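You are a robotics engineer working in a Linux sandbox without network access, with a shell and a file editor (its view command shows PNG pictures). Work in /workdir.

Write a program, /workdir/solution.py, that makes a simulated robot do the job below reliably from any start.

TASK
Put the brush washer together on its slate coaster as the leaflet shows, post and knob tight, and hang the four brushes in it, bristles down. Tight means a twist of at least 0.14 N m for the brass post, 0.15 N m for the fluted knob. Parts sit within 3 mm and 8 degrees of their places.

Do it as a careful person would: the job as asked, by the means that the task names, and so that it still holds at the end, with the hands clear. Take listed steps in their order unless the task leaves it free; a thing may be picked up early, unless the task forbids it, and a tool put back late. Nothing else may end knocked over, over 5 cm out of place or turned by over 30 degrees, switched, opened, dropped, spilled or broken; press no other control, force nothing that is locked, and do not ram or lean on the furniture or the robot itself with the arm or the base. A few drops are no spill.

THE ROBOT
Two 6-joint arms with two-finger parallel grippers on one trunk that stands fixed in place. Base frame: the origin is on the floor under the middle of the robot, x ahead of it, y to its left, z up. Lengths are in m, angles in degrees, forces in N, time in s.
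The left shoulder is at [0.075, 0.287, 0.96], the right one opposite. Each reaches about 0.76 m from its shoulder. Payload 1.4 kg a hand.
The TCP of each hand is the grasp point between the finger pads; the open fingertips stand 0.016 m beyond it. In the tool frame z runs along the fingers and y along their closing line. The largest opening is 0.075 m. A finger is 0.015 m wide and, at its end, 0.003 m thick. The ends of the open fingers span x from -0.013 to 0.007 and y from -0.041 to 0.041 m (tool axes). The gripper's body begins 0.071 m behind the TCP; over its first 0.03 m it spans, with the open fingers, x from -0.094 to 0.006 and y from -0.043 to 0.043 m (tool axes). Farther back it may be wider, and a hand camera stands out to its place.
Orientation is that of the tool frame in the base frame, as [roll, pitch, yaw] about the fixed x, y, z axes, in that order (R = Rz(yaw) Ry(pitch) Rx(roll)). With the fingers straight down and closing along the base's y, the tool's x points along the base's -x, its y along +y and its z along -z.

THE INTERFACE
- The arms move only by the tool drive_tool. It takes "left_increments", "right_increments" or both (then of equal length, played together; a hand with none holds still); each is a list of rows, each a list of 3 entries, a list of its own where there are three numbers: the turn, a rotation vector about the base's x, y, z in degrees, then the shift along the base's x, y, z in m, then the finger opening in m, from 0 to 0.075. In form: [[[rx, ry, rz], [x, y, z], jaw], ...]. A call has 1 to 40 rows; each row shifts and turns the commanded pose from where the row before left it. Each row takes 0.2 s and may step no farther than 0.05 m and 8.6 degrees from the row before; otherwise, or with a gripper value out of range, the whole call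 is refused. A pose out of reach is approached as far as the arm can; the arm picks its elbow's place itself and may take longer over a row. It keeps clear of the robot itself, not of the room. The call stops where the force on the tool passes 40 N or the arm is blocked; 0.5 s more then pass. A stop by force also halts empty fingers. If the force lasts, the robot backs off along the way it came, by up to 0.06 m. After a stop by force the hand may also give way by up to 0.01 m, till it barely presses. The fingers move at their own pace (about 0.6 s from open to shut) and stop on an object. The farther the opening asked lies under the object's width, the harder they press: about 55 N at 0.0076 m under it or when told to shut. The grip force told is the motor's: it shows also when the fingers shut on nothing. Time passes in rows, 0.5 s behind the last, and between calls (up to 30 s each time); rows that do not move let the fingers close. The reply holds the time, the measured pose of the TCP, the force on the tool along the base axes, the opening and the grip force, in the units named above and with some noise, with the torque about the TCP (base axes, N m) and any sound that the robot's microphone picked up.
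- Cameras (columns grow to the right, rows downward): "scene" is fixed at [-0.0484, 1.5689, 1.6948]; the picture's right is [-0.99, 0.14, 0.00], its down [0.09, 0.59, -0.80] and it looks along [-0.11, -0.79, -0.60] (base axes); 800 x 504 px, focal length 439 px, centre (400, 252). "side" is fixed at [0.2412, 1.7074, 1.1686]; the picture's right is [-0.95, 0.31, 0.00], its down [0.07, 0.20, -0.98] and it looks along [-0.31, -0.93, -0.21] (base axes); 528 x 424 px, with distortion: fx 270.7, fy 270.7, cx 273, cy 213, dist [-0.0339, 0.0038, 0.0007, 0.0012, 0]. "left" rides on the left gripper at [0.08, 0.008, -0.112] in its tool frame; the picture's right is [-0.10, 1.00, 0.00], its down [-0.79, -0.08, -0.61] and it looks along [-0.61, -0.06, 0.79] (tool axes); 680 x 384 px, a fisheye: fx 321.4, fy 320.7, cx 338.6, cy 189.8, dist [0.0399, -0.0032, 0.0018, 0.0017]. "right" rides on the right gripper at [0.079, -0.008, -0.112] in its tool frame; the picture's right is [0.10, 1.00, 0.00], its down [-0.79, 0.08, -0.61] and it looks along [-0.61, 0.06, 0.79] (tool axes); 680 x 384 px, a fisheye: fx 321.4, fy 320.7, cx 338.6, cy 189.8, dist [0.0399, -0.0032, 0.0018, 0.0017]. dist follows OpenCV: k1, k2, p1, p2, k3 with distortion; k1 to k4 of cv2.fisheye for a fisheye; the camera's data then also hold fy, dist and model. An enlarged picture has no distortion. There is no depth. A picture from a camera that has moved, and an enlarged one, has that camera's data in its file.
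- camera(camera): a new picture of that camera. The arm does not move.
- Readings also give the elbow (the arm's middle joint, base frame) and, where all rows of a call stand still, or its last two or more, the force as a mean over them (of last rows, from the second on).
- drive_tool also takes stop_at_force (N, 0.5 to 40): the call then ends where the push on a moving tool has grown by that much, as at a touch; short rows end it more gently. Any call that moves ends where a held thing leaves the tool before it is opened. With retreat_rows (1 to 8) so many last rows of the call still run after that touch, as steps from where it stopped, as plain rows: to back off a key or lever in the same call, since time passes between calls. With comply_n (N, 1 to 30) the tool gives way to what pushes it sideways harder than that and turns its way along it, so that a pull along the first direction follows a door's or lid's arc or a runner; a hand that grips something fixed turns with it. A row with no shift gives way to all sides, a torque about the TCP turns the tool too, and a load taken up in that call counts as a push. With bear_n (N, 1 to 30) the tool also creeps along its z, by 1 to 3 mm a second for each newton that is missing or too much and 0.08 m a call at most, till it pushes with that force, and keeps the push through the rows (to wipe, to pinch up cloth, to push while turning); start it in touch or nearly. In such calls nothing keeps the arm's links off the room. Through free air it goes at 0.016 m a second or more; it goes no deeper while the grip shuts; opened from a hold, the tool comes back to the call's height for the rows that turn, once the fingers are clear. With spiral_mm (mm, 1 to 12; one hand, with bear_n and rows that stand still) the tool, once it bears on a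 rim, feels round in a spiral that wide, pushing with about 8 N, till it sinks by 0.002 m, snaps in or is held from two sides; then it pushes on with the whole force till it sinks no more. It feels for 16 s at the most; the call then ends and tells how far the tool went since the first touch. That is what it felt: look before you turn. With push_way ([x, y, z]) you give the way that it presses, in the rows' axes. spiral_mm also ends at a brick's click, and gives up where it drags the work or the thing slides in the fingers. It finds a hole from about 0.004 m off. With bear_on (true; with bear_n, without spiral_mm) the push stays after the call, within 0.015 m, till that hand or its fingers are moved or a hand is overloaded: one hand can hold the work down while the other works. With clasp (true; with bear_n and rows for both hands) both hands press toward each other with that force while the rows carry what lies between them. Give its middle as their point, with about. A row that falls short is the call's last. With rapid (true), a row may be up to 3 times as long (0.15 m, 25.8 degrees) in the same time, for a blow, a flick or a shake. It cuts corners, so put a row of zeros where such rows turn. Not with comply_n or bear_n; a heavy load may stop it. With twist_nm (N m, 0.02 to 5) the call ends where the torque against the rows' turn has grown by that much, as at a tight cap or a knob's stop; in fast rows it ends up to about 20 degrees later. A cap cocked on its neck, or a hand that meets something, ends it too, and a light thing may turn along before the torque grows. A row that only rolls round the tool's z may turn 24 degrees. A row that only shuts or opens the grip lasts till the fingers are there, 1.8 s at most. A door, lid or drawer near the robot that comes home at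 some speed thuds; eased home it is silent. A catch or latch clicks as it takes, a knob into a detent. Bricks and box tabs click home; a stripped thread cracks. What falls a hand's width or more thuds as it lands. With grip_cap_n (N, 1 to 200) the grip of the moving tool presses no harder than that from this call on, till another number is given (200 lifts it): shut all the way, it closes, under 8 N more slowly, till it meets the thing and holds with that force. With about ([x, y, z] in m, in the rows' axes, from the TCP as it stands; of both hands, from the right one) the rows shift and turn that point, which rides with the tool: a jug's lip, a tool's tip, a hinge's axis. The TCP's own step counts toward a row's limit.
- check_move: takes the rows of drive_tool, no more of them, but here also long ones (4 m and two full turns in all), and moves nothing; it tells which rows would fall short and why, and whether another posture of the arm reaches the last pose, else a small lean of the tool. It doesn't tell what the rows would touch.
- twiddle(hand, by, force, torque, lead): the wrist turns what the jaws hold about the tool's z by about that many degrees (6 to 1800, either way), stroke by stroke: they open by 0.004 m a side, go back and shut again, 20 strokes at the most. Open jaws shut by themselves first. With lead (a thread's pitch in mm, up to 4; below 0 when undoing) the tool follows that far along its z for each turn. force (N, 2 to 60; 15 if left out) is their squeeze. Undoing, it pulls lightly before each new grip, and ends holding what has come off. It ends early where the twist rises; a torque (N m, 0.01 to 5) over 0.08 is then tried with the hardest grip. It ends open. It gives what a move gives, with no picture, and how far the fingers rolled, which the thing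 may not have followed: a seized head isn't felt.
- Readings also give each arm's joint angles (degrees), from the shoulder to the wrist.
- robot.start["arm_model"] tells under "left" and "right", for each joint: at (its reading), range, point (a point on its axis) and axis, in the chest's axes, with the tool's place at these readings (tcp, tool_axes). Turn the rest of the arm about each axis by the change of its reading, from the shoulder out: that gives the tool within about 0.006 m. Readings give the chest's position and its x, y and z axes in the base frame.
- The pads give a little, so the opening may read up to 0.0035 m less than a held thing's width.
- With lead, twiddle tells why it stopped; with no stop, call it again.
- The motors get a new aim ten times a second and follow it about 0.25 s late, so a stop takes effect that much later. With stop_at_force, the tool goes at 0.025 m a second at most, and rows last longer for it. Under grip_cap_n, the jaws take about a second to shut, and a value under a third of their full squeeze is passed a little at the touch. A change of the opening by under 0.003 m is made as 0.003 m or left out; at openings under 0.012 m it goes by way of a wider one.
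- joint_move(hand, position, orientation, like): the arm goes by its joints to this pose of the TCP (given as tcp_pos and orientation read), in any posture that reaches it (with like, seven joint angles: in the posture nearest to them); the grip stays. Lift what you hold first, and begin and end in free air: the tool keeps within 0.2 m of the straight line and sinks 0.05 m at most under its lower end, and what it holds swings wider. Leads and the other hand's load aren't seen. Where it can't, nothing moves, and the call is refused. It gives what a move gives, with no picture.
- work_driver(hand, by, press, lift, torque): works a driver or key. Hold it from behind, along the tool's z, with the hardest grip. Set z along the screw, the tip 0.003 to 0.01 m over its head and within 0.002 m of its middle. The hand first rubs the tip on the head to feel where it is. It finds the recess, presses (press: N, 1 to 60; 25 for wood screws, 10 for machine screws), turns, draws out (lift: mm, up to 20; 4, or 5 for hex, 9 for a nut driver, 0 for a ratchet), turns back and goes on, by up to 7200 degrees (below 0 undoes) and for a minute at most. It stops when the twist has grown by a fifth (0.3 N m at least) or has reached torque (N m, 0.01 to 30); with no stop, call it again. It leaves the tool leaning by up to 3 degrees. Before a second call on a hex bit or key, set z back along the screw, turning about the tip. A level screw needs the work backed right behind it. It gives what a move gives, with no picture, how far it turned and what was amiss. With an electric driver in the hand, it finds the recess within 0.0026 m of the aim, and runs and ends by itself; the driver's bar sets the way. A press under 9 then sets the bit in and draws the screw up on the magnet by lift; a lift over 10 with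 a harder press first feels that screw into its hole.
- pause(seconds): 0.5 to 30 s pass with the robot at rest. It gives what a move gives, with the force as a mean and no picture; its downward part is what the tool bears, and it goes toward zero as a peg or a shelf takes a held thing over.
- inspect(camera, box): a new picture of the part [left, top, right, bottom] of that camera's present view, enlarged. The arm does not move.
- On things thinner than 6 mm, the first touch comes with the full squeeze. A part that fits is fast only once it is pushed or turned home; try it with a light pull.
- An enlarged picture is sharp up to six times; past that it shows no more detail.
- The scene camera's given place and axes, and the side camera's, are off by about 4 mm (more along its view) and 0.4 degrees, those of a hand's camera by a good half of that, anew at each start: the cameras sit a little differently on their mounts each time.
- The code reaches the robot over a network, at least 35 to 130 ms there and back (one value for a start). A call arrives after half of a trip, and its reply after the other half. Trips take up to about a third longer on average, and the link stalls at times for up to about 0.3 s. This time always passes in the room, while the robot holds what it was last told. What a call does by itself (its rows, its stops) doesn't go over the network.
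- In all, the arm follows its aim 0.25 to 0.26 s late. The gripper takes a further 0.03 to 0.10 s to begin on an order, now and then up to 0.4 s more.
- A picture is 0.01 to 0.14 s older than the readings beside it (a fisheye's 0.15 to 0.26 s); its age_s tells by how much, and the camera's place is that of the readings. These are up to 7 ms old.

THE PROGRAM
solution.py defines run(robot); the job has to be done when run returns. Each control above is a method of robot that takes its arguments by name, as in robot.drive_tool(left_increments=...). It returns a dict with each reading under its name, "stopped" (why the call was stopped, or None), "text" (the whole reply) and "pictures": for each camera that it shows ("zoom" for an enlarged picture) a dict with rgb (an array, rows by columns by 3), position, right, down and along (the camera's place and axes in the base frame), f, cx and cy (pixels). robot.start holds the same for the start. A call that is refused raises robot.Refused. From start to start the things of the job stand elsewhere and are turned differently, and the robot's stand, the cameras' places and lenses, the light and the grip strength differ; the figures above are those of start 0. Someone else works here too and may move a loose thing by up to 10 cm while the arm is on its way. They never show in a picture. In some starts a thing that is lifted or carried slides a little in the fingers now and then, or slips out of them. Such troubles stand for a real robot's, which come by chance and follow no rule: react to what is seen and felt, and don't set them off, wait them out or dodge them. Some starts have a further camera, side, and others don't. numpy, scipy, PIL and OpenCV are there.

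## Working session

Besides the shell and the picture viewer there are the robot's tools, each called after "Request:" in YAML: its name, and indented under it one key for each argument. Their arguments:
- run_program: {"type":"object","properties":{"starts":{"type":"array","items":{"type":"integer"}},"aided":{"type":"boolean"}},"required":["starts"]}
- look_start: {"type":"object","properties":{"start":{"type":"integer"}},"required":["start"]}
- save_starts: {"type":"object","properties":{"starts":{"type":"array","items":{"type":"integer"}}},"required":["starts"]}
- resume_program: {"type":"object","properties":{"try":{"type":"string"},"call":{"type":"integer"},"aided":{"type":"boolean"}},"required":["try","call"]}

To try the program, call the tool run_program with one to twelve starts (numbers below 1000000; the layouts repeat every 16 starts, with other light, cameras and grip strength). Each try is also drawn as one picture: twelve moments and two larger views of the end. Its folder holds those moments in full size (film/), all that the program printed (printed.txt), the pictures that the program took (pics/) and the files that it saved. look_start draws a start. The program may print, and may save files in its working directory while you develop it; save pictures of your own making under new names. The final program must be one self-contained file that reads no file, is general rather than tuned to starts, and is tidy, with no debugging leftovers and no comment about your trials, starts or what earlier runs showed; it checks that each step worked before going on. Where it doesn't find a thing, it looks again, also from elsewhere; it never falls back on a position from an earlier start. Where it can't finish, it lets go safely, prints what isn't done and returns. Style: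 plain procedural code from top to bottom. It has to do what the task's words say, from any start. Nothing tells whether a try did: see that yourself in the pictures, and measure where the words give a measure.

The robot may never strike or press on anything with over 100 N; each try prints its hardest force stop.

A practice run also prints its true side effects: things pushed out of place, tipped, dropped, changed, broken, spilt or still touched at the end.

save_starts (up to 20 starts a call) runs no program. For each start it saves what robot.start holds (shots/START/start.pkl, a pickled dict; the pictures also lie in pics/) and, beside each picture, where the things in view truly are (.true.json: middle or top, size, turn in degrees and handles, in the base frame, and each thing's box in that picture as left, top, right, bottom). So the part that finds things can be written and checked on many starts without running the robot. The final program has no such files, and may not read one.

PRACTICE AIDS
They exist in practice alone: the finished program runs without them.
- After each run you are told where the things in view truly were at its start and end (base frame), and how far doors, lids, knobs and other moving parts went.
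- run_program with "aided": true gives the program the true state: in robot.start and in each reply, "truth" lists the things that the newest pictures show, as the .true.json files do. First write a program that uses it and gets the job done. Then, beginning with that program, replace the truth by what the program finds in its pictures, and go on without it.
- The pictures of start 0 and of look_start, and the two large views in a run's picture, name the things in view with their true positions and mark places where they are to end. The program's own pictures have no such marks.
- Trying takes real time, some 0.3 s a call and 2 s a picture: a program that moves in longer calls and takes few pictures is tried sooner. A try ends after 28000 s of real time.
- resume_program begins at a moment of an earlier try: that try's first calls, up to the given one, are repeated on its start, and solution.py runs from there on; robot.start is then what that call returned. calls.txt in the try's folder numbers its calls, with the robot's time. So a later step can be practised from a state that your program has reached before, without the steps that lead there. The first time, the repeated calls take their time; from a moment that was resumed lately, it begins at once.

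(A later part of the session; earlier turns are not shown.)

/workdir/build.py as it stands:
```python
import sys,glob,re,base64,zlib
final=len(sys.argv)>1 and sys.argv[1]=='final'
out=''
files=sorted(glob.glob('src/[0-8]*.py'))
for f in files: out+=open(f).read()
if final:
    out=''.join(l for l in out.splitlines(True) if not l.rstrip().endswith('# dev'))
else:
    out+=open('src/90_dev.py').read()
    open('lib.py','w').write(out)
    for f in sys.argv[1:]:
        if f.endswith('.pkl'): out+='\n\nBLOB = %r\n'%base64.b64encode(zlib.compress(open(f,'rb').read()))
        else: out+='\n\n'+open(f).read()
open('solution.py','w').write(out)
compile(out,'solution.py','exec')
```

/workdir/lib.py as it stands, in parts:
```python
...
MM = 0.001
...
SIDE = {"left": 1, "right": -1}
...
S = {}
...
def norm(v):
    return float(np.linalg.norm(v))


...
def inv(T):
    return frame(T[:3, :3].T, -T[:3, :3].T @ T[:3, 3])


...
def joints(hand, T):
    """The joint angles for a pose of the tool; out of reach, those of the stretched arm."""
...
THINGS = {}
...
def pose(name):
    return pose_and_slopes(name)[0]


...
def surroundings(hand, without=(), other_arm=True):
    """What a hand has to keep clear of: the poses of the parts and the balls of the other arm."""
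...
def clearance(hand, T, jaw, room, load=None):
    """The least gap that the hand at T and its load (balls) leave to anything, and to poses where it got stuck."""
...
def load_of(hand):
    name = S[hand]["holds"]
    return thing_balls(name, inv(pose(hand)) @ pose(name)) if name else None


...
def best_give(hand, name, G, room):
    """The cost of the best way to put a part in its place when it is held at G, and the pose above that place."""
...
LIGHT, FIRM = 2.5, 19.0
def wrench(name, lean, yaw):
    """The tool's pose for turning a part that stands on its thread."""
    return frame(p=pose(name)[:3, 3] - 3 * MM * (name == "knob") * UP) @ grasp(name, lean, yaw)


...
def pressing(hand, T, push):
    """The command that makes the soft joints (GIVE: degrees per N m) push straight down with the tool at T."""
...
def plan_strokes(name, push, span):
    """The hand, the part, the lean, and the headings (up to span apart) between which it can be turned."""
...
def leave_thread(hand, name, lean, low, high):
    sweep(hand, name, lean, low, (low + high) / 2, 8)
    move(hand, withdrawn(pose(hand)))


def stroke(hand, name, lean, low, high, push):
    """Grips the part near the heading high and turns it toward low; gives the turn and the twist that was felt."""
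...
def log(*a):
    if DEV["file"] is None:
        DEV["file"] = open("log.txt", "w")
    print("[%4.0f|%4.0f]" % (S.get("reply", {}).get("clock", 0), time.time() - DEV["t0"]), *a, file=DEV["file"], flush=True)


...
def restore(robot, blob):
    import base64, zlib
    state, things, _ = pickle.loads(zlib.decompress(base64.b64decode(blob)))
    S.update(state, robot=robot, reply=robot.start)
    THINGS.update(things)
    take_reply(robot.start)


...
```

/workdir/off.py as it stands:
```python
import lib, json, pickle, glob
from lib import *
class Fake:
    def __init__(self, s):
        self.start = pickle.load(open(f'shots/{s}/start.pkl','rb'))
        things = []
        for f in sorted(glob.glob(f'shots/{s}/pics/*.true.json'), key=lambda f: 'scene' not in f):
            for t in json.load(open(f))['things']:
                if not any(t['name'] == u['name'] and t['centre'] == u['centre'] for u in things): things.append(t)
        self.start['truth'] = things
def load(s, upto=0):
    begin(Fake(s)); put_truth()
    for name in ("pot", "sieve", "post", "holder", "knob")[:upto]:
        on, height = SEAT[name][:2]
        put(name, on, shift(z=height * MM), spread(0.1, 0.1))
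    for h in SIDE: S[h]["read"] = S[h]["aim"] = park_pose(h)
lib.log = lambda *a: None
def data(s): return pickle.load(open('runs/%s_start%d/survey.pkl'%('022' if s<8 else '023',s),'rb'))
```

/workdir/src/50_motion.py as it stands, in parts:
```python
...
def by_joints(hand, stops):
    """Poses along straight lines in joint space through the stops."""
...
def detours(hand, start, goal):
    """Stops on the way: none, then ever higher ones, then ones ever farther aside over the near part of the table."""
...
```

```bash
cd /workdir; show() { n=$(./lg $1 "truth:| fit| case|CHECKP" | grep -n "TROUBLE $2" | head -1 | cut -d: -f1); echo "== $1"; ./lg $1 "truth:| fit| case|CHECKP" ${5:-250} | sed -n "$((n-$3)),$((n+$4))p"; }; show 029_start35 knob 3 2; show 029_start35 "brush 2" 3 5; show 029_start36 "brush 4" 4 10 150; show 029_start38 "brush 1" 2 3; show 029_start38 "brush 2" 2 3;  show 029_start38 "brush 3" 3 8; show 029_start38 "brush 4" 2 4; n=$(grep -n "TROUBLE pot" runs/029_start37/log.txt | cut -d: -f1); sed -n "$((n-9)),$((n))p" runs/029_start37/log.txt | cut -c1-190
```

```text
== 029_start35
[ 467|1315] stroke 189 push 2.5 twist [0.1] h 1.75 knob -76/0/875 holder 101/0/852 brass 23/0/800 pot -94/0/756 coaster 83/0/740
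[ 480|1354] stroke 189 push 2.5 twist [0.08] h 1.09 knob 97/0/875 holder 101/0/852 brass 23/0/800 pot -95/0/756 coaster 83/0/740
[ 492|1396] TEXT left hand out of reach, approached as far as the arm can: row 1 (row 1: the arm can't take that pose from this posture; short by 0.0 m and 3.0 degrees)
[ 492|1396] TROUBLE knob a pose was out of reach of the left arm
[ 496|1401] strokes (-93.0, 'right', 'knob', 10, (-31.259), (158.740))
[ 519|1453] stroke 189 push 2.5 twist [0.19] h 0.06 knob 86/0/874 holder 24/0/852 brass -58/0/800 pot -176/0/756 coaster 83/0/740
== 029_start35
[ 614|1712] gripped brush 2 0.010 [ 0.14 -0.44 0.35 0.7 -0.39 0.14]
[ 625|1742] plan brush 2 ((4.418), 'right', 75, (-0.032)) ((5.894), 'right', 80, (-0.032))
[ 635|1758] gripped brush 2 0.009 [-0.31 0.11 -0.27 0.87 0.21 0.71]
[ 646|1784] TROUBLE brush 2 the brush 2 could not be put in with that grip
[ 650|1791] rings {0: (9.813), 1: (5.844), 2: (6.325)}
[ 650|1791] plan brush 2 ((2.648), 'right', 65, (-0.030)) ((2.648), 'right', 65, (-0.030))
[ 656|1803] gripped brush 2 0.009 [ 0.12 0.38 -0.28 0.99 -1.42 0.07]
[ 662|1820] views 6.3 10.4 apart 75 [0.27 0.11 0.94] [0.1 0.13 1.04]
[ 668|1834] step 91.0 [-1.64 0.9 92.84] 0.2 lag [ 0.74 1.48 -1.41] [1.4, -1.0, 1.1]
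== 029_start36
[ 778|2002] gripped brush 4 0.010 [-0. -0.27 -0.03 -1.72 2.41 1.15]
[ 791|2031] plan brush 4 ((1.886), 'right', 70, (-0.029)) ((1.886), 'right', 70, (-0.029))
[ 802|2051] gripped brush 4 0.009 [-0.29 -0.3 -0.15 0.37 1.29 -0.38]
[ 809|2067] no clear route -0.012
[ 809|2067] TROUBLE brush 4 no clear way for the right arm
[ 813|2076] no clear route -0.012
[ 813|2076] TROUBLE brush 4 no clear way for the right arm
[ 818|2086] no clear route -0.012
[ 818|2086] TROUBLE brush 4 no clear way for the right arm
[ 823|2098] no clear route -0.008
[ 828|2112] views 3.4 4.2 apart 45 [0.29 0.18 0.91] [0.38 0.16 0.94]
[ 836|2130] step 91.0 [ 0.5 0.81 91.39] 0.1 lag [ 0.15 1.17 -4.09] [1.9, 2.3, 3.2]
[ 839|2140] step 91.0 [ 0.57 -1.22 88.53] 0.3 lag [-1.63 1.97 -1.43] [3.9, 5.5, 1.1]
[ 840|2145] step 88.0 [-0.52 0.15 88.27] 0.2 lag [-1.06 1.74 -1.71] [1.0, 0.3, -0.7]
[ 841|2147] step 84.0 [ 1. 1.32 86.16] 0.1 lag [-1.64 0.97 -3.87] [0.9, 0.8, 1.6]
== 029_start38
[ 519|1418] plan brush 1 ((2.345), 'right', 85, (0.008)) ((2.345), 'right', 85, (0.008))
[ 527|1432] gripped brush 1 0.0 [ -0.07 -0.34 -0.07 -1.97 -1.88 -32.34]
[ 528|1434] TROUBLE brush 1 the fingers missed the brush 1
[ 536|1450] found brush 1 [ 339.64 -370.55 761.3 ] [ 1. 0.05 -0. ]
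[ 536|1450] rings {0: (3.976), 1: (4.790), 2: (2.303), 3: (2.995)}
[ 536|1451] plan brush 1 ((2.153), 'right', 85, (-9.981e-05)) ((2.153), 'right', 85, (-9.981e-05))
== 029_start38
[ 575|1549] plan brush 2 ((6.486), 'right', 85, (344.972)) ((6.159), 'right', 100, (-0.027))
[ 593|1576] gripped brush 2 0.0 [ -0.04 -0.01 0.89 -4.87 -6.21 -29.62]
[ 594|1577] TROUBLE brush 2 the fingers missed the brush 2
[ 600|1593] found brush 2 [ 348.25 -503.28 759.44] [ 1. 0.05 -0.01]
[ 600|1593] rings {0: (4.040), 2: (2.295), 3: (3.045)}
[ 600|1596] plan brush 2 ((5.450), 'right', 85, (344.999)) ((5.663), 'right', 95, (-1.048e-05))
== 029_start38
[ 713|1890] step 26.5 [ 2.56 1.11 26.69] 0.8 lag [ -6.7 6.76 -20.21] [-0.4, -1.3, 2.8]
[ 713|1893] lowered 26.5 [ 3.74 26.36 1.72]
[ 714|1897] TEXT right hand out of reach, approached as far as the arm can: row 2 (row 2: joint 4 at its end (1 is at the shoulder); short by 0.008 m and 1.0 degrees)
[ 714|1897] TROUBLE brush 3 a pose was out of reach of the right arm
[ 741|1961] TROUBLE brush 3 the brush 3 could not be put in with that grip
[ 746|1966] rings {2: (2.222), 3: (9.239)}
[ 746|1966] plan brush 3 ((3.298), 'left', 70, (0.003)) ((3.298), 'left', 70, (0.003))
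[ 763|1991] gripped brush 3 0.009 [ 0.8 -0.01 0.12 0.44 -2.8 -1.57]
[ 772|2012] views 3.4 4.2 apart 60 [ 0.3 -0.28 0.96] [ 0.43 -0.32 0.94]
[ 778|2028] step 91.0 [-2.32 0.08 86.42] 1.0 lag [ 1.29 -2.44 2.21] [-1.9, 3.5, 0.0]
[ 783|2040] step 91.0 [ 2.65 -0.68 87.06] 0.1 lag [-0.72 -0.64 5.66] [6.5, -8.1, 1.4]
[ 784|2044] step 88.0 [ 1.86 0.05 86.78] 0.3 lag [-1.88 0.45 6.98] [5.4, -7.2, 0.2]
== 029_start38
[ 798|2089] plan brush 4 ((4.797), 'right', 90, (-0.011)) ((5.143), 'right', 95, (-0.011))
[ 816|2115] gripped brush 4 0.009 [ 0.03 0.46 -0.03 1.36 -0.12 0.09]
[ 829|2144] TROUBLE brush 4 the brush 4 could not be put in with that grip
[ 833|2149] rings {2: (2.156)}
[ 833|2150] plan brush 4 ((2.107), 'right', 65, (-0.008)) ((2.107), 'right', 65, (-0.008))
[ 842|2165] gripped brush 4 0.009 [ 0.16 0.61 -0.28 -0.45 1.87 -1.04]
[ 850|2190] views 3.7 4.8 apart 60 [ 0.45 -0.05 0.91] [ 0.21 -0.01 1.02]
[  70| 208]    step -1.0 [-0.22  0.07  0.57] 0.1 lag [ 3.22 -1.26 -2.33] [-0.7, 0.0, 2.0]
[  71| 209]    step -1.0 [-0.32 -0.02  0.47] 0.1 lag [ 3.54 -1.24 -3.8 ] [-0.5, 1.0, 2.1]
[  71| 212]   fit044 left x2.2 sur 2 pot 0.92/976 d0.1mm 0.1deg | coaster 0.87/804 d0.4mm 0.0deg
[  71| 212]          truth: pot [12.  7.  0.] z756 tilt 0/0 yaw 4.0 | coaster [12.  7.  0.] z740 tilt 0/0 yaw -92.0
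[  71| 212]    lowered -1.0 [0.65 0.27 0.1 ]
[  74| 219]   case005 ['pot', 'coaster'] ['0.92/0.50 s8', '0.36/0.44 s7', '0.36/0.51 s5', '0.92/0.49 s8', '0.36/0.48 s3', '0.51/0.50 s8']
[  74| 219]   fit045 left x2.6 sur 8 pot 0.92/1100 d4.3mm 0.1deg | coaster 0.50/660 d1.3mm 0.1deg
[  74| 219]   fit046 left x2.6 sur 6 pot 0.92/1100 d4.3mm 0.1deg
[  74| 219]          truth: pot [12.  8.  3.] z756 tilt 0/0 yaw 4.0
[  74| 219] TROUBLE pot the coaster is not where it was
```

```bash
cd /workdir; n=$(grep -n "TROUBLE brush 1" runs/029_start38/log.txt | cut -d: -f1); sed -n "$((n-7)),$((n))p" runs/029_start38/log.txt | cut -c1-190; awk '$2>518 && $2<529 || /^#/' runs/029_start38/calls.txt | cut -c1-200 | head -12; grep -m3 "" runs/029_start38/calls.txt | cut -c1-200;  ./lg 029_start38 "truth:| fit| case|CHECKP" 130 | awk '/^\[ (69[0-9]|70[0-9]|71[0-4])/'
cat > t.py <<'E'
from off import *
import time
lib.log=print
def ck(path):
    st, th, clock = pickle.load(open(path,'rb')); S.clear(); S.update(st); THINGS.clear(); THINGS.update(th)
ck(sorted(glob.glob('runs/029_start36/ck_trouble80*'))[0])
hand,name='right','brush 4'
c,over=best_give(hand, name, inv(pose(name)) @ pose(hand), surroundings(hand, [name], other_arm=False))
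print(c,pose(hand)[:3,3],joints(hand,pose(hand)),over[:3,3],joints(hand,over),pose('left')[:3,3],pose('coaster')[:3,3])
room=surroundings(hand); load=load_of(hand)
for way in list(detours(hand,pose(hand),over))[:12:2]:
    ps=by_joints(hand,[pose(hand)]+way+[over])
    print([int(1000*clearance(hand,T,.01,room,load)) for T in ps])
print([int(1000*clearance(hand,T,.01,dict(room,arm=None),load)) for T in ps])
ck(sorted(glob.glob('runs/029_start38/ck_trouble52*'))[0])
print(joints('right',S['right']['read']),joints('right',S['right']['aim']),S['right']['read'][:3,3],S['right']['aim'][:3,3],pose('right')[:3,3])
E
python3 t.py
```

```text
[ 519|1418] rings {0: np.float64(3.960143755150151), 1: np.float64(4.805927861691179), 2: np.float64(2.3123565508474977), 3: np.float64(2.980778737015654)}
[ 519|1418] plan brush 1 (np.float64(2.3458072903941654), 'right', 85, np.float64(0.008668861999566504)) (np.float64(2.3458072903941654), 'right', 85, np.float64(0.008668861999566504))
[ 525|1427]   fit120 right x3.3 sur 5 brush 1 0.98/307 d3.3mm 0.3deg
[ 525|1427]          truth: brush 1 [-7.  2. -0.] z753 tilt 90/90 yaw -87.0
[ 526|1431]   fit121 right x2.7 sur 0 brush 1 0.76/366 d0.5mm 0.1deg
[ 526|1431]          truth: brush 1 [-7.  2. -0.] z753 tilt 90/90 yaw -87.0
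[ 527|1432] gripped brush 1 0.0 [ -0.07  -0.34  -0.07  -1.97  -1.88 -32.34]
[ 528|1434] TROUBLE brush 1 the fingers missed the brush 1
388 519.1 s drive_tool
389 519.2 s inspect
390 519.5 s inspect
391 524.7 s drive_tool
392 524.8 s inspect
393 526.2 s drive_tool
394 526.2 s inspect
395 527.4 s drive_tool
396 528.4 s drive_tool
1 2.9 s drive_tool
2 4.9 s drive_tool
3 5.0 s camera
[ 690|1802] step 91.0 [-1.3 -1.94 87.04] 0.6 lag [ -0.95 3.24 -13.29] [-2.4, 0.0, 0.4]
[ 691|1807] step 88.0 [-1.27 -0.1 87.84] 0.3 lag [ -0.82 2.79 -13.26] [-1.4, -0.3, -0.2]
[ 692|1808] step 84.0 [ 0.86 1.98 85.93] 0.1 lag [ -1.93 2.09 -15.4 ] [-2.6, -0.6, 1.8]
[ 693|1814] step 81.0 [ 1.2 1.2 82.45] 0.3 lag [ -2.82 2.44 -16.8 ] [2.8, -1.6, 0.3]
[ 694|1815] step 79.0 [ 0.35 -0.68 79.18] 0.2 lag [ -2.62 3.17 -16.95] [1.7, 0.8, 4.4]
[ 695|1819] step 71.5 [ 0.33 1.37 73.01] 0.5 lag [ -3.02 3.01 -18.27] [3.6, -2.8, 0.3]
[ 696|1822] step 71.5 [ 0.64 -0.59 68.86] 0.2 lag [ -3.2 3.59 -15.58] [1.2, -1.8, 1.8]
[ 696|1825] lowered 71.5 [ 2.71 70.43 0.35]
[ 697|1829] step 49.0 [ 1.64 1.56 51.83] 0.7 lag [ -4.67 4.96 -19.71] [1.4, -0.7, 3.5]
[ 698|1831] step 49.0 [ 1.41 1.52 49.39] 0.5 lag [ -5.85 4.49 -20.09] [0.0, -0.2, 1.8]
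[ 698|1834] lowered 49.0 [ 2.41 48.03 1.05]
[ 699|1838] step 26.5 [ 2.72 2.17 27.37] 0.7 lag [ -7.19 5.96 -20.74] [0.1, 0.1, 1.6]
[ 699|1840] lowered 26.5 [ 3.53 26.4 1.36]
[ 700|1845] step 4.0 [2.65 0.19 4.97] 0.9 lag [ -7.69 7.21 -22. ] [3.2, -2.6, 2.1]
[ 700|1847] lowered 4.0 [4.09 4.33 1.93]
[ 704|1861] step 88.0 [ 0.9 2.32 93.45] 0.7 lag [ -4.09 0.59 -17.59] [0.2, 0.7, 2.9]
[ 705|1863] step 84.0 [-0.06 -1.61 83.58] 0.3 lag [ -3.35 1.24 -17.19] [-1.7, 0.1, 1.1]
[ 707|1867] step 81.0 [-0.36 -1.01 80.25] 0.4 lag [ -2.9 1.76 -16.74] [0.3, -0.3, 1.9]
[ 707|1869] step 79.0 [-0.22 -0.79 77.94] 0.5 lag [ -2.61 2.34 -15.8 ] [-0.6, -0.2, 1.1]
[ 709|1873] step 71.5 [ 1.4 2.01 73.88] 0.6 lag [ -3.72 2.7 -18.12] [1.8, -2.3, 2.1]
[ 709|1875] step 71.5 [ 0.94 -0.24 71.51] 0.2 lag [ -4.17 3.19 -18.1 ] [1.8, -1.6, -3.6]
[ 709|1879] lowered 71.5 [ 2.47 73.03 0.38]
[ 711|1884] step 49.0 [ 2.25 -0.2 48.64] 0.4 lag [ -5.83 5.72 -19.32] [-0.1, -0.9, 2.1]
[ 711|1886] lowered 49.0 [ 3.45 48.45 0.97]
[ 713|1890] step 26.5 [ 2.56 1.11 26.69] 0.8 lag [ -6.7 6.76 -20.21] [-0.4, -1.3, 2.8]
[ 713|1893] lowered 26.5 [ 3.74 26.36 1.72]
[ 714|1897] TEXT right hand out of reach, approached as far as the arm can: row 2 (row 2: joint 4 at its end (1 is at the shoulder
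[ 714|1897] TROUBLE brush 3 a pose was out of reach of the right arm
0.03815446278319476 [ 0.31 -0.12  0.8 ] [34.06 47.39 87.38 64.58 87.56  5.7 ] [0.33 0.05 1.02] [ 55.42  -4.03 124.71  -8.87  99.48   3.78] [0.3  0.53 0.99] [0.37 0.06 0.74]
[24, 16, 11, 9, -1, -5, -4, 5, -4, -3, 6, 4, 12]
[32, 31, 44, 34, 23, 11, 3, 4, 5, 6, -4, -1, 7, 6, 12, 12]
[33, 34, 33, 31, 42, 38, 27, 22, 20, 15, 16, 14, 3, -2, 2, 9, 9, 12, 12]
[27, 20, 13, 4, 6, 28, 5, 11, 26, 43, 52, 48, 50, 49, 33, 21, 16, 13, 13, 12, 12, 12]
[31, 24, 16, 11, 9, -1, -5, -4, 5, -4, -3, 6, 4, 12, 12]
[31, 26, 20, 17, 9, -1, 2, 0, 5, -4, -2, 8, 16, 25, 12]
[31, 26, 20, 17, 9, -1, 2, 0, 5, -4, -2, 8, 16, 25, 12]
[-7.68 57.79 61.45 63.94 92.32 -8.97] [-7.47 58.56 64.36 60.4  92.42 -8.81] [ 0.48 -0.37  0.8 ] [ 0.48 -0.37  0.78] [ 0.48 -0.37  0.8 ]
```

```bash
cd /workdir; cat > t.py <<'E'
from off import *
import os
for d in sorted(glob.glob('runs/029*')):
    rows=[]
    for f in glob.glob(d+'/ck_*.pkl'):
        st,th,c=pickle.load(open(f,'rb'))
        rows.append((c,os.path.basename(f)[3:-4],[(st[h]['aim']-st[h]['read'])[:3,3]*1000 for h in SIDE],[joints(h,st[h]['aim'])-joints(h,st[h]['read']) for h in SIDE]))
    rows.sort(key=lambda r:r[0])
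    if d.endswith('38'):
        for r in rows: print('   ',int(r[0]),r[1],r[2][0].round(),r[2][1].round(),r[3][1].round(1))
    print(d,[int(max(norm(r[2][i]) for r in rows)) for i in (0,1)])
E
python3 t.py; grep TEXT runs/029_start38/log.txt | cut -c1-200 | head -5
```

```text
runs/029_start28 [14, 4]
runs/029_start29 [4, 12]
runs/029_start30 [9, 2]
runs/029_start31 [9, 5]
runs/029_start32 [8, 8]
runs/029_start33 [9, 3]
runs/029_start34 [10, 2]
runs/029_start35 [23, 8]
runs/029_start36 [7, 3]
runs/029_start37 [7, 4]
    50 survey [ 0. -1. -0.] [ 0. -2. -0.] [-0.3  0.5 -0.5  0.3 -0.  -0.2]
    72 pot [ 0. -1. -0.] [ 1. -0.  3.] [-0.  -0.3 -0.3  0.4  0.   0. ]
    107 sieve [ 1. -1.  1.] [1. 1. 3.] [ 0.2 -0.4  0.  -0.   0.1  0.1]
    135 post [ 1. -1.  1.] [-1.  0.  0.] [ 0.1 -0.4  0.4 -0.2  0.1  0.1]
    250 postdown [ 1. -0.  0.] [-6. -3. -8.] [-0.   0.3  1.3 -0.4  0.3  0.5]
    272 posttight [ 1. -1. -0.] [-1. -1. -2.] [-0.  -0.5  1.2 -0.9 -0.  -0. ]
    303 holder [ 0. -1. -0.] [-2. -1. -2.] [-0.1 -0.9  1.9 -1.6 -0.   0. ]
    323 knob [ 0. -1. -0.] [-1.  0. -2.] [ 0.  -0.6  1.4 -1.2 -0.   0.1]
    476 knobdown [ 0. -1. -0.] [ -3.  -1. -11.] [ 0.1 -0.1  2.7 -2.4  0.3  0.1]
    519 knobtight [ 0. -1. -0.] [ -3.   2. -16.] [ 0.3 -1.   5.2 -4.2 -0.   0.3]
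    528 trouble528 [ 0. -1. -0.] [ -3.   2. -18.] [ 0.2  0.8  2.9 -3.5  0.1  0.2]
    575 brush1 [ 1. -0. -3.] [ -5.   3. -15.] [ 1.1  2.6  1.4 -3.2  1.2  0.6]
    594 trouble594 [-2. -0.  1.] [ -3.   4. -20.] [ 0.3  0.9  3.  -3.6  0.  -0. ]
    645 brush2 [ 1. -1. -5.] [ -4.   1. -14.] [ 0.1  2.5  1.8 -3.8  0.1 -0.5]
    713 trouble713 [-0.  0. -3.] [0. 0. 0.] [0. 0. 0. 0. 0. 0.]
    741 trouble741 [-1.  2. -1.] [ 3. -4. 11.] [-0.3 -2.8  2.8 -1.4  0.6 -1.6]
    797 brush3 [-4.  1. -0.] [ 4. -6.  5.] [-0.7  0.  -0.8  0.   0.6 -1.6]
    829 trouble829 [-1. -1.  0.] [ 3. -7.  6.] [ 0.2  0.9 -3.3  2.9  0.9 -1. ]
    875 brush4 [ 1. -0. -4.] [ 1. -8.  4.] [-0.5 -0.8 -0.5  1.4  1.  -1.7]
runs/029_start38 [4, 20]
runs/029_start40 [7, 4]
[ 714|1897]   TEXT right hand out of reach, approached as far as the arm can: row 2 (row 2: joint 4 at its end (1 is at the shoulder); short by 0.008 m and 1.0 degrees)
```

```bash
cd /workdir; ./lg 029_start38 "truth:| fit| case|CHECKP" 130 | grep -E "strokes|push 19" ; cat > t.py <<'E'
from off import *
def ck(path):
    st, th, clock = pickle.load(open(path,'rb')); S.clear(); S.update(st); THINGS.clear(); THINGS.update(th)
for tag,name in (('post','post'),('knob','knob')):
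    ck(f'runs/029_start38/ck_{tag}.pkl')
    for push,span in ((LIGHT,190),(FIRM,130)):
        hand,_,lean,lo,hi=plan_strokes(name,push,span)
        q=np.array([joints(hand,pressing(hand,wrench(name,lean,y),push)) for y in np.linspace(lo,hi,20)])
        print(name,push,hand,lean,q.min(0).round(),q.max(0).round())
print(robot_ranges:=[j['range'] for j in Fake(6).start['arm_model']['right']['joints']] if 'joints' in Fake(6).start['arm_model']['right'] else Fake(6).start['arm_model']['right'])
E
python3 t.py | cut -c1-600
```

```text
[ 135| 417] strokes (-101.0, 'right', 'post', 10, (-80.980), (109.019))
[ 250| 711] strokes (-71.0, 'right', 'post', 10, (-50.748), (79.251))
[ 269| 756] stroke 90 push 19.0 twist [0.32, 0.42, 0.44, 0.43, 0.32] h -0.15 knob 98/0/740 holder -81/0/740 brass 12/0/800 pot -5/
[ 324| 906] strokes (-101.0, 'right', 'knob', 10, (-80.744), (109.255))
[ 476|1296] strokes (-71.0, 'right', 'knob', 10, (-50.785), (79.214))
[ 496|1351] stroke 130 push 19.0 twist [0.13, 0.03, 0.04, 0.13, 0.22] h 0.00 knob -101/0/874 holder 45/0/852 brass -168/0/800 pot 
[ 515|1406] stroke 130 push 19.0 twist [0.26, 0.23, 0.45, 0.23, 0.23] h -0.05 knob 153/0/874 holder -50/0/852 brass 99/0/800 pot 8
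post 2.5 right 10 [ 12.  37.  85.  47.  80. -92.] [ 16.  38.  86.  58. 101.  94.]
post 19.0 right 10 [ 12.  42.  89.  48.  80. -62.] [ 15.  43.  90.  54. 101.  64.]
knob 2.5 right 10 [ 12.  34.  79.  56.  80. -92.] [ 16.  34.  79.  68. 102.  94.]
knob 19.0 right 10 [ 13.  40.  83.  57.  80. -62.] [ 16.  40.  83.  63. 101.  64.]
{'at': [-52.61, 2.18, 0.0, 106.22, 71.13, 90.73, -52.54], 'range': [[-148.0, 173.0], [-88.0, 118.0], [0.0, 0.0], [2.0, 175.0], [-88.0, 88.0], [2.0, 178.0], [-118.0, 118.0]], 'point': [[0.06, -0.3, -0.0409], [0.0722, -0.3159, 0.0], [0.0722, -0.3159, 0.0], [0.0783, -0.3239, 0.2638], [0.2309, -0.5236, 0.2434], [0.2553, -0.5555, 0.1697], [0.2311, -0.5246, 0.1341]], 'axis': [[0.0, 0.0, 1.0], [0.7945, 0.6072, 0.0], [0.0, 0.0, 0.0], [0.7945, 0.6072, 0.0], [0.7945, 0.6072, 0.0], [-0.6072, 0.7945, -0.0082], [-0.0052, -0.0143, -0.9999]], 'slides': [False, False, False, False, False, False, False], 'tcp'
```

```bash
cd /workdir; grep "CHECKPOINT knobdown" runs/029_start38/log.txt; awk '$2>474 && $2<478' runs/029_start38/calls.txt; cat > dev/drift.py <<'E'
def note_text(reply):
    h = "right"
    log("   call", "lag", ((S[h]["aim"] - S[h]["read"])[:3, 3] / MM).round(1), (joints(h, S[h]["aim"]) - joints(h, S[h]["read"])).round(1), reply[h + "_ft_force"], reply[h + "_wrist_torque"], reply[h + "_gripper_width"], [l for l in reply["text"].splitlines() if not re.match(r"(clock|chest|truth|(left|right)_)", l)])


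def run(robot):
    restore(robot, BLOB)
    plan = plan_strokes("knob", FIRM, 130)
    for _ in range(2):
        stroke(*plan, FIRM)
    leave_thread(*plan)
E
python3 build.py dev/drift.py runs/029_start38/ck_knobdown.pkl
```

```text
[ 476|1296] CHECKPOINT knobdown clock 476.2
359 475.2 s drive_tool
360 476.2 s drive_tool
```

Request:
resume_program:
  try: "029_start38"
  call: 360
  aided: true

```text
start 38: the program ran to its end; ended at 519 s after 27 calls; force stops 0; side effects: none; picture: runs/030_start38/film.png
truly, at the start (base frame, m): slate coaster middle [0.47, -0.202, 0.751], turned -4.0 degrees; steel rinsing pot middle [0.277, -0.153, 0.768], turned -99.0 degrees; sieve plate middle [0.407, 0.01, 0.76], turned -104.0 degrees; brush holder middle [0.288, 0.088, 0.751], turned -81.0 degrees; wash brush middle [0.432, -0.369, 0.76], turned -87.0 degrees; wash brush middle [0.434, -0.413, 0.76], turned -87.0 degrees; wash brush middle [0.436, -0.457, 0.76], turned -87.0 degrees; wash brush middle [0.438, -0.501, 0.76], turned -87.0 degrees; brass post middle [0.558, 0.105, 0.788], turned -87.0 degrees; fluted knob middle [0.313, -0.326, 0.749], turned 98.0 degrees; brush rest middle [0.435, -0.435, 0.751], turned 3.0 degrees; post block middle [0.558, 0.105, 0.752], turned -87.0 degrees
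truly, at the end (base frame, m): slate coaster middle [0.47, -0.201, 0.751], turned -4.0 degrees; steel rinsing pot middle [0.471, -0.201, 0.784], turned 82.0 degrees; sieve plate middle [0.471, -0.201, 0.78], turned 92.0 degrees; brush holder middle [0.471, -0.202, 0.863], turned -51.0 degrees; wash brush middle [0.432, -0.369, 0.76], turned -87.0 degrees; wash brush middle [0.434, -0.413, 0.76], turned -87.0 degrees; wash brush middle [0.436, -0.457, 0.76], turned -87.0 degrees; wash brush middle [0.438, -0.501, 0.76], turned -87.0 degrees; brass post middle [0.471, -0.201, 0.842], turned 98.0 degrees; fluted knob middle [0.471, -0.201, 0.883], turned 153.0 degrees; brush rest middle [0.435, -0.435, 0.751], turned 3.0 degrees; post block middle [0.55, 0.099, 0.752], turned -86.0 degrees; leaflet middle [0.746, 0.068, 0.873], turned -88.0 degrees
```

```bash
cd /workdir && ls && wc -l src/*.py && cat src/00*.py src/10_geometry.py src/20_filter.py
```

```text
build.py
calib1.py
calib2.py
dev
ed.py
finger.py
kin_explore.py
lay.py
lg
lib.py
lib0.py
m.png
m2.png
m3.png
mont.py
names.py
o0.txt
o1.txt
off.py
pics
rec0.pkl
rec1.pkl
refine.py
runs
shape.py
shape2.py
shots
sm
solution.py
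src
start0
t.py
t2.py
t3.py
t4.py
t5.py
  221 src/10_geometry.py
  161 src/20_filter.py
  148 src/30_shapes.py
  267 src/40_vision.py
  100 src/45_clearance.py
  175 src/50_motion.py
  152 src/55_finding.py
  161 src/60_handling.py
  265 src/62_placing.py
  140 src/70_screwing.py
   78 src/80_main.py
  112 src/90_dev.py
 1980 total
"""Puts the brush washer together on its coaster and hangs the four brushes in it.

The hand cameras measure every part by fitting its outline.  One Kalman filter holds the poses of the
parts together with the errors of both arms and cameras, so each picture also calibrates the robot.
Lengths are in metres and angles in degrees, but for the part drawings, which are in millimetres.
"""
import copy
import itertools
import re

import cv2
import numpy as np
from scipy.linalg import block_diag
from scipy.spatial import ConvexHull

MM = 0.001
TABLE = 0.74
UP = np.array([0.0, 0.0, 1.0])
SIDE = {"left": 1, "right": -1}
OTHER = {"left": "right", "right": "left"}
BRUSHES = ["brush %d" % number for number in (1, 2, 3, 4)]
STEPS = ["pot", "sieve", "post", "holder", "knob"] + BRUSHES
S = {}


class Trouble(Exception):
    """A step could not be done."""


# ---------------------------------------------------------------- geometry

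def vec(*values):
    return np.array(values, float)


def norm(v):
    return float(np.linalg.norm(v))


def unit(v):
    return np.asarray(v) / (norm(v) + 1e-12)


def skew(v):
    return np.array([[0, -v[2], v[1]], [v[2], 0, -v[0]], [-v[1], v[0], 0]])


def rot(v):
    return cv2.Rodrigues(np.asarray(v, float))[0]


def rotvec(R):
    v = vec(R[2, 1] - R[1, 2], R[0, 2] - R[2, 0], R[1, 0] - R[0, 1]) / 2
    if np.trace(R) < 0:
        return cv2.Rodrigues(np.ascontiguousarray(R))[0].ravel()
    return unit(v) * np.arctan2(norm(v), (np.trace(R) - 1) / 2) if norm(v) > 1e-6 else v


def rx(a):
    return rot([np.radians(a), 0, 0])


def ry(a):
    return rot([0, np.radians(a), 0])


def rz(a):
    return rot([0, 0, np.radians(a)])


def frame(R=np.eye(3), p=(0, 0, 0)):
    T = np.eye(4)
    T[:3, :3], T[:3, 3] = R, p
    return T


def shift(x=0.0, y=0.0, z=0.0):
    return frame(p=(x, y, z))


def inv(T):
    return frame(T[:3, :3].T, -T[:3, :3].T @ T[:3, 3])


def apply(T, points):
    return np.asarray(points) @ T[:3, :3].T + T[:3, 3]


def expo(y):
    return frame(rot(y[:3]), y[3:])


def logo(T):
    return np.append(rotvec(T[:3, :3]), T[:3, 3])


def adjoint(T):
    A = np.zeros((6, 6))
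    A[:3, :3] = A[3:, 3:] = T[:3, :3]
    A[3:, :3] = skew(T[:3, 3]) @ T[:3, :3]
    return A


def turn_about(point, R):
    return frame(R, point - R @ point)


def swing(a, b):
    """The shortest turn that takes direction a to direction b."""
    axis = np.cross(a, b)
    return rot(unit(axis) * np.arctan2(norm(axis), np.dot(a, b)))


def angle(a, b):
    return float(np.degrees(np.arctan2(norm(np.cross(a, b)), np.dot(a, b))))


def heading(v):
    return float(np.degrees(np.arctan2(v[1], v[0])))


def wrap(a, period=360):
    return (a + period / 2) % period - period / 2


def between(A, B, t):
    R = rot(t * rotvec(B[:3, :3] @ A[:3, :3].T)) @ A[:3, :3]
    return frame(R, A[:3, 3] + t * (B[:3, 3] - A[:3, 3]))


def cost(option):
    return option[0]


def matrix_root(P):
    values, vectors = np.linalg.eigh(P)
    return vectors * np.sqrt(np.maximum(values, 0))


def spread(degrees, millimetres):
    """Standard deviations of a pose, from one number or three for its turn and for its place."""
    return np.append(np.radians(degrees) * np.ones(3), np.asarray(millimetres) * MM * np.ones(3))


# ---------------------------------------------------------------- the arm

DOWN = np.diag([-1.0, 1.0, -1.0])
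LOW = vec(-148, -88, 2, -88, 2, -118)
HIGH = vec(173, 118, 175, 88, 178, 118)
UPPER_ARM, FOREARM, WRIST_DROP, HAND = 0.264, vec(0.245, 0, 0.06), 0.074, vec(0.044, 0, 0.1663)
FOREARM_RISE = heading(FOREARM[[0, 2]])


def arm_base(hand):
    return vec(0.06, 0.3 * SIDE[hand], 0.96)


def azimuth(hand, point):
    return heading(point - arm_base(hand))


def attitude(yaw, tilt):
    """Fingers down, then tipped forward by tilt and turned to point along yaw."""
    return rz(yaw) @ ry(-tilt) @ DOWN


def chain(hand, q):
    """A point and the axis of each joint, and the pose of the tool."""
    side = SIDE[hand]
    R1 = rz(-side * q[0])
    R2, R3, R4 = R1 @ ry(q[1]), R1 @ ry(q[1] + q[2] - 90), R1 @ ry(q[1] + q[2] + q[3] - 180)
    R5 = R4 @ rx(side * (q[4] - 90))
    R6 = R5 @ rz(side * q[5]) @ DOWN
    shoulder = arm_base(hand) + 0.02 * R1[:, 0]
    elbow = shoulder + UPPER_ARM * R2[:, 2]
    wrist = elbow + R3 @ FOREARM
    centre = wrist - WRIST_DROP * R4[:, 2]
    points = np.array([arm_base(hand), shoulder, elbow, wrist, centre, centre])
    axes = np.array([-side * UP, R1[:, 1], R1[:, 1], R1[:, 1], side * R4[:, 0], side * R5[:, 2]])
    return points, axes, frame(R6, centre + R6 @ HAND)


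def joints(hand, T):
    """The joint angles for a pose of the tool; out of reach, those of the stretched arm."""
    side = SIDE[hand]
    centre = apply(T, -HAND) - arm_base(hand)
    back = rz(-heading(centre))
    M = back @ T[:3, :3] @ DOWN
    pitch, lean, roll = np.degrees([np.arctan2(M[0, 2], M[2, 2]), np.arcsin(np.clip(-M[1, 2], -1, 1)),
                                    np.arctan2(M[1, 0], M[1, 1])])
    wrist = back @ centre + WRIST_DROP * ry(pitch)[:, 2] - vec(0.02, 0, 0)
    fore = norm(FOREARM)
    bend = np.arccos(np.clip((wrist @ wrist - UPPER_ARM ** 2 - fore ** 2) / (2 * UPPER_ARM * fore), -1, 1))
    q2 = np.degrees(np.arctan2(wrist[0], wrist[2])
                    - np.arctan2(fore * np.sin(bend), UPPER_ARM + fore * np.cos(bend)))
    q3 = np.degrees(bend) + FOREARM_RISE
    return vec(-side * heading(centre), q2, q3, pitch + 180 - q2 - q3, 90 + side * lean, side * roll)


def posture(hand, T):
    """The joint angles that the arm reads when its tool truly is at T."""
    return joints(hand, inv(S[hand]["mounting"]) @ T) + S[hand]["bias"]


def slack(hand, T):
    """How many degrees the arm keeps from its joint limits and from awkward postures at this pose."""
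    q = posture(hand, T)
    return min((q - LOW).min(), (HIGH - q).min(), (q[2] - FOREARM_RISE - 20) * 0.6, 162 - q[2], 72 - abs(q[4] - 90),
               q[1] + 45)


def weight_torques(points, axes, T):
    """Roughly what each joint bears of the arm's weight, in N m."""
    centres = np.array([(points[1] + points[2]) / 2, (points[2] + points[3]) / 2, points[3], points[4],
                        apply(T, vec(-0.039, 0, -0.086))])
    masses = vec(1.47, 0.98, 0.46, 0.35, 0.7)
    torques = np.zeros(6)
    for j in range(1, 6):
        lever = masses[j - 1:] @ (centres[j - 1:] - points[j])
        torques[j] = 9.81 * (lever[0] * axes[j][1] - lever[1] * axes[j][0])
    return torques


# ---------------------------------------------------------------- what is known of arms and things

OFFSET, PLAY, SAG, GAIN, BASE, FLANGE = (slice(i, i + 6) for i in range(0, 36, 6))
PLAY_SPREAD = np.radians([0.17, 0.1, 0.1, 0.15, 0.25, 0.25])
ARM_SPREAD = np.concatenate([np.radians([0.8, 0.7, 0.8, 2.5, 2.2, 2.0]), PLAY_SPREAD,
                             np.radians([0, 0.08, 0.25, 0.6, 0.8, 0]), np.radians(np.full(6, 0.35)),
                             spread([0.4, 1.0, 0.4], [10, 8, 5]), spread(0.8, 2)])
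MID_POSTURE, MID_TORQUE = vec(0, 30, 90, 50, 90, 0), vec(0, 9, 5.4, 0.5, 0, 0)
THINGS = {}


def new_states(sigma):
    n = len(S["x"])
    S["x"] = np.append(S["x"], np.zeros(len(sigma)))
    S["P"] = np.pad(S["P"], (0, len(sigma)))
    S["P"][n:, n:] = np.diag(sigma ** 2)
    return slice(n, n + len(sigma))


def mounting(hand):
    """How the arm's foot stands off its nominal place."""
    base = frame(p=arm_base(hand))
    return base @ expo(S["x"][S[hand]["states"]][BASE]) @ inv(base)


def true_tool(hand, read):
    """Where the tool truly is when it reads so, and how that depends on the arm's states."""
    x = S["x"][S[hand]["states"]]
    q = joints(hand, read)
    points, axes, nominal = chain(hand, q)
    load, bend = weight_torques(points, axes, nominal) - MID_TORQUE, np.radians(q - MID_POSTURE)
    points, axes, T = chain(hand, q + np.degrees(x[OFFSET] + x[PLAY] + x[SAG] * load + x[GAIN] * bend))
    T = mounting(hand) @ T @ inv(nominal) @ read @ expo(x[FLANGE])
    screws = adjoint(mounting(hand)) @ np.hstack([axes, np.cross(points, axes)]).T
    return T, np.hstack([screws, screws, screws * load, screws * bend, adjoint(frame(p=arm_base(hand))), adjoint(T)])


def reading_for(hand, T):
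    """What the tool reads when it truly is at T."""
    read = T
    for _ in range(4):
        read = read @ inv(true_tool(hand, read)[0]) @ T
    return read


def pose_and_slopes(name):
    J = np.zeros((6, len(S["x"])))
    if name is None:
        return np.eye(4), J
    if name in SIDE:
        T, J[:, S[name]["states"]] = true_tool(name, S[name]["read"])
        return T, J
    thing = THINGS[name]
    T, J = pose_and_slopes(thing["on"])
    T = T @ thing["at"] @ expo(S["x"][thing["states"]])
    J[:, thing["states"]] += adjoint(T)
    return T, J


def pose(name):
    return pose_and_slopes(name)[0]


def put(name, on, at, sigma):
    """Forgets where a thing was and takes it to sit at a pose on another (None: the room)."""
    if name not in THINGS:
        THINGS[name] = {"states": new_states(sigma)}
    k = THINGS[name]["states"]
    THINGS[name].update(on=on, at=at, lost=False)
    S["x"][k] = S["P"][k, :] = S["P"][:, k] = 0
    S["P"][k, k] = np.diag(sigma ** 2)


def known(name):
    """Whether the place of a thing, and of all that it rests on, is known."""
    return name is None or name in SIDE or name in THINGS and not THINGS[name]["lost"] and known(THINGS[name]["on"])


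def remembered():
    return copy.deepcopy((S["x"], S["P"], THINGS))


def recall(memory):
    S["x"], S["P"], things = copy.deepcopy(memory)
    THINGS.clear()
    THINGS.update(things)


def attach(name, on):
    """From now on the thing moves with another; what is known of its pose is kept."""
    (T, J), (carrier, carrier_slopes) = pose_and_slopes(name), pose_and_slopes(on)
    k = THINGS[name]["states"]
    F = np.eye(len(S["x"]))
    F[k] = adjoint(inv(T)) @ (J - carrier_slopes)
    S["P"] = F @ S["P"] @ F.T
    S["x"][k] = 0
    THINGS[name].update(on=on, at=inv(carrier) @ T)


def loosen(name, sigma, about=None):
    """Allows for the thing having moved, by sigma in its own axes or in those of the pose about."""
    k = THINGS[name]["states"]
    A = np.eye(6) if about is None else adjoint(inv(pose(name)) @ about)
    S["P"][k, k] += (A * sigma ** 2) @ A.T


def pin(H, sigma):
    """Takes the quantities with the slopes H to be right as they stand, to within sigma."""
    S["P"] -= S["P"] @ H.T @ np.linalg.solve(H @ S["P"] @ H.T + sigma ** 2 * np.eye(len(H)), H @ S["P"])


def anchor_room():
    """No picture tells where the room's origin is, so it is tied to the mean of the arms' feet."""
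    H = np.zeros((3, len(S["x"])))
    for hand, side in SIDE.items():
        slopes = H[:, S[hand]["states"]]
        slopes[:, BASE][:, 2:5] = np.eye(3)
        slopes[0, OFFSET][0] = -side
    pin(H, 0.1 * MM)


def relative(names, viewer):
    """The poses of things in a viewer's frame and their slopes, each in the thing's own axes."""
    V, viewer_slopes = pose_and_slopes(viewer)
    both = [pose_and_slopes(name) for name in names]
    return [inv(V) @ T for T, _ in both], np.vstack([adjoint(inv(T)) @ (J - viewer_slopes) for T, J in both])


def fuse(names, viewer, measured, floor, left):
    """Takes in relative poses that were fitted under the filter's own prior, widened by floor.

    The model is only roughly linear, so a tenth of each correction is kept as doubt.
    """
    before = S["x"].copy()
    for _ in range(4):
        expected, G = relative(names, viewer)
        P = S["P"] + np.diag((0.1 * (S["x"] - before)) ** 2)
        prior = G @ P @ G.T + floor
        gain = np.linalg.solve(prior, G @ P).T
        miss = np.concatenate([logo(inv(a) @ b) for a, b in zip(expected, measured)])
        S["x"] = before + gain @ (miss + G @ (S["x"] - before))
    P -= gain @ (prior - left) @ gain.T
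    S["P"] = (P + P.T) / 2


def note_reading(hand, read):
    """A joint that moves may take up its play anew, and the model holds less well far from where it was."""
    arm = S[hand]
    moved = abs(joints(hand, read) - joints(hand, arm["read"]))
    kept = np.exp(-np.maximum(moved - 0.05, 0) / 1.5 - moved.max() / 15)
    k = np.arange(len(S["x"]))[arm["states"]]
    play = k[PLAY]
    S["x"][play] *= kept
    S["P"][play, :] *= kept[:, None]
    S["P"][:, play] *= kept
    S["P"][play, play] += PLAY_SPREAD ** 2 * (1 - kept ** 2)
    S["P"][k, k] += (ARM_SPREAD * 0.03) ** 2 * min(moved.max() / 60, 1)
    arm["read"], arm["mounting"] = read, mounting(hand)
    arm["bias"] = np.clip(joints(hand, read) - joints(hand, inv(arm["mounting"]) @ pose(hand)), -6, 6)cat: 'src/00*.py': No such file or directory
```

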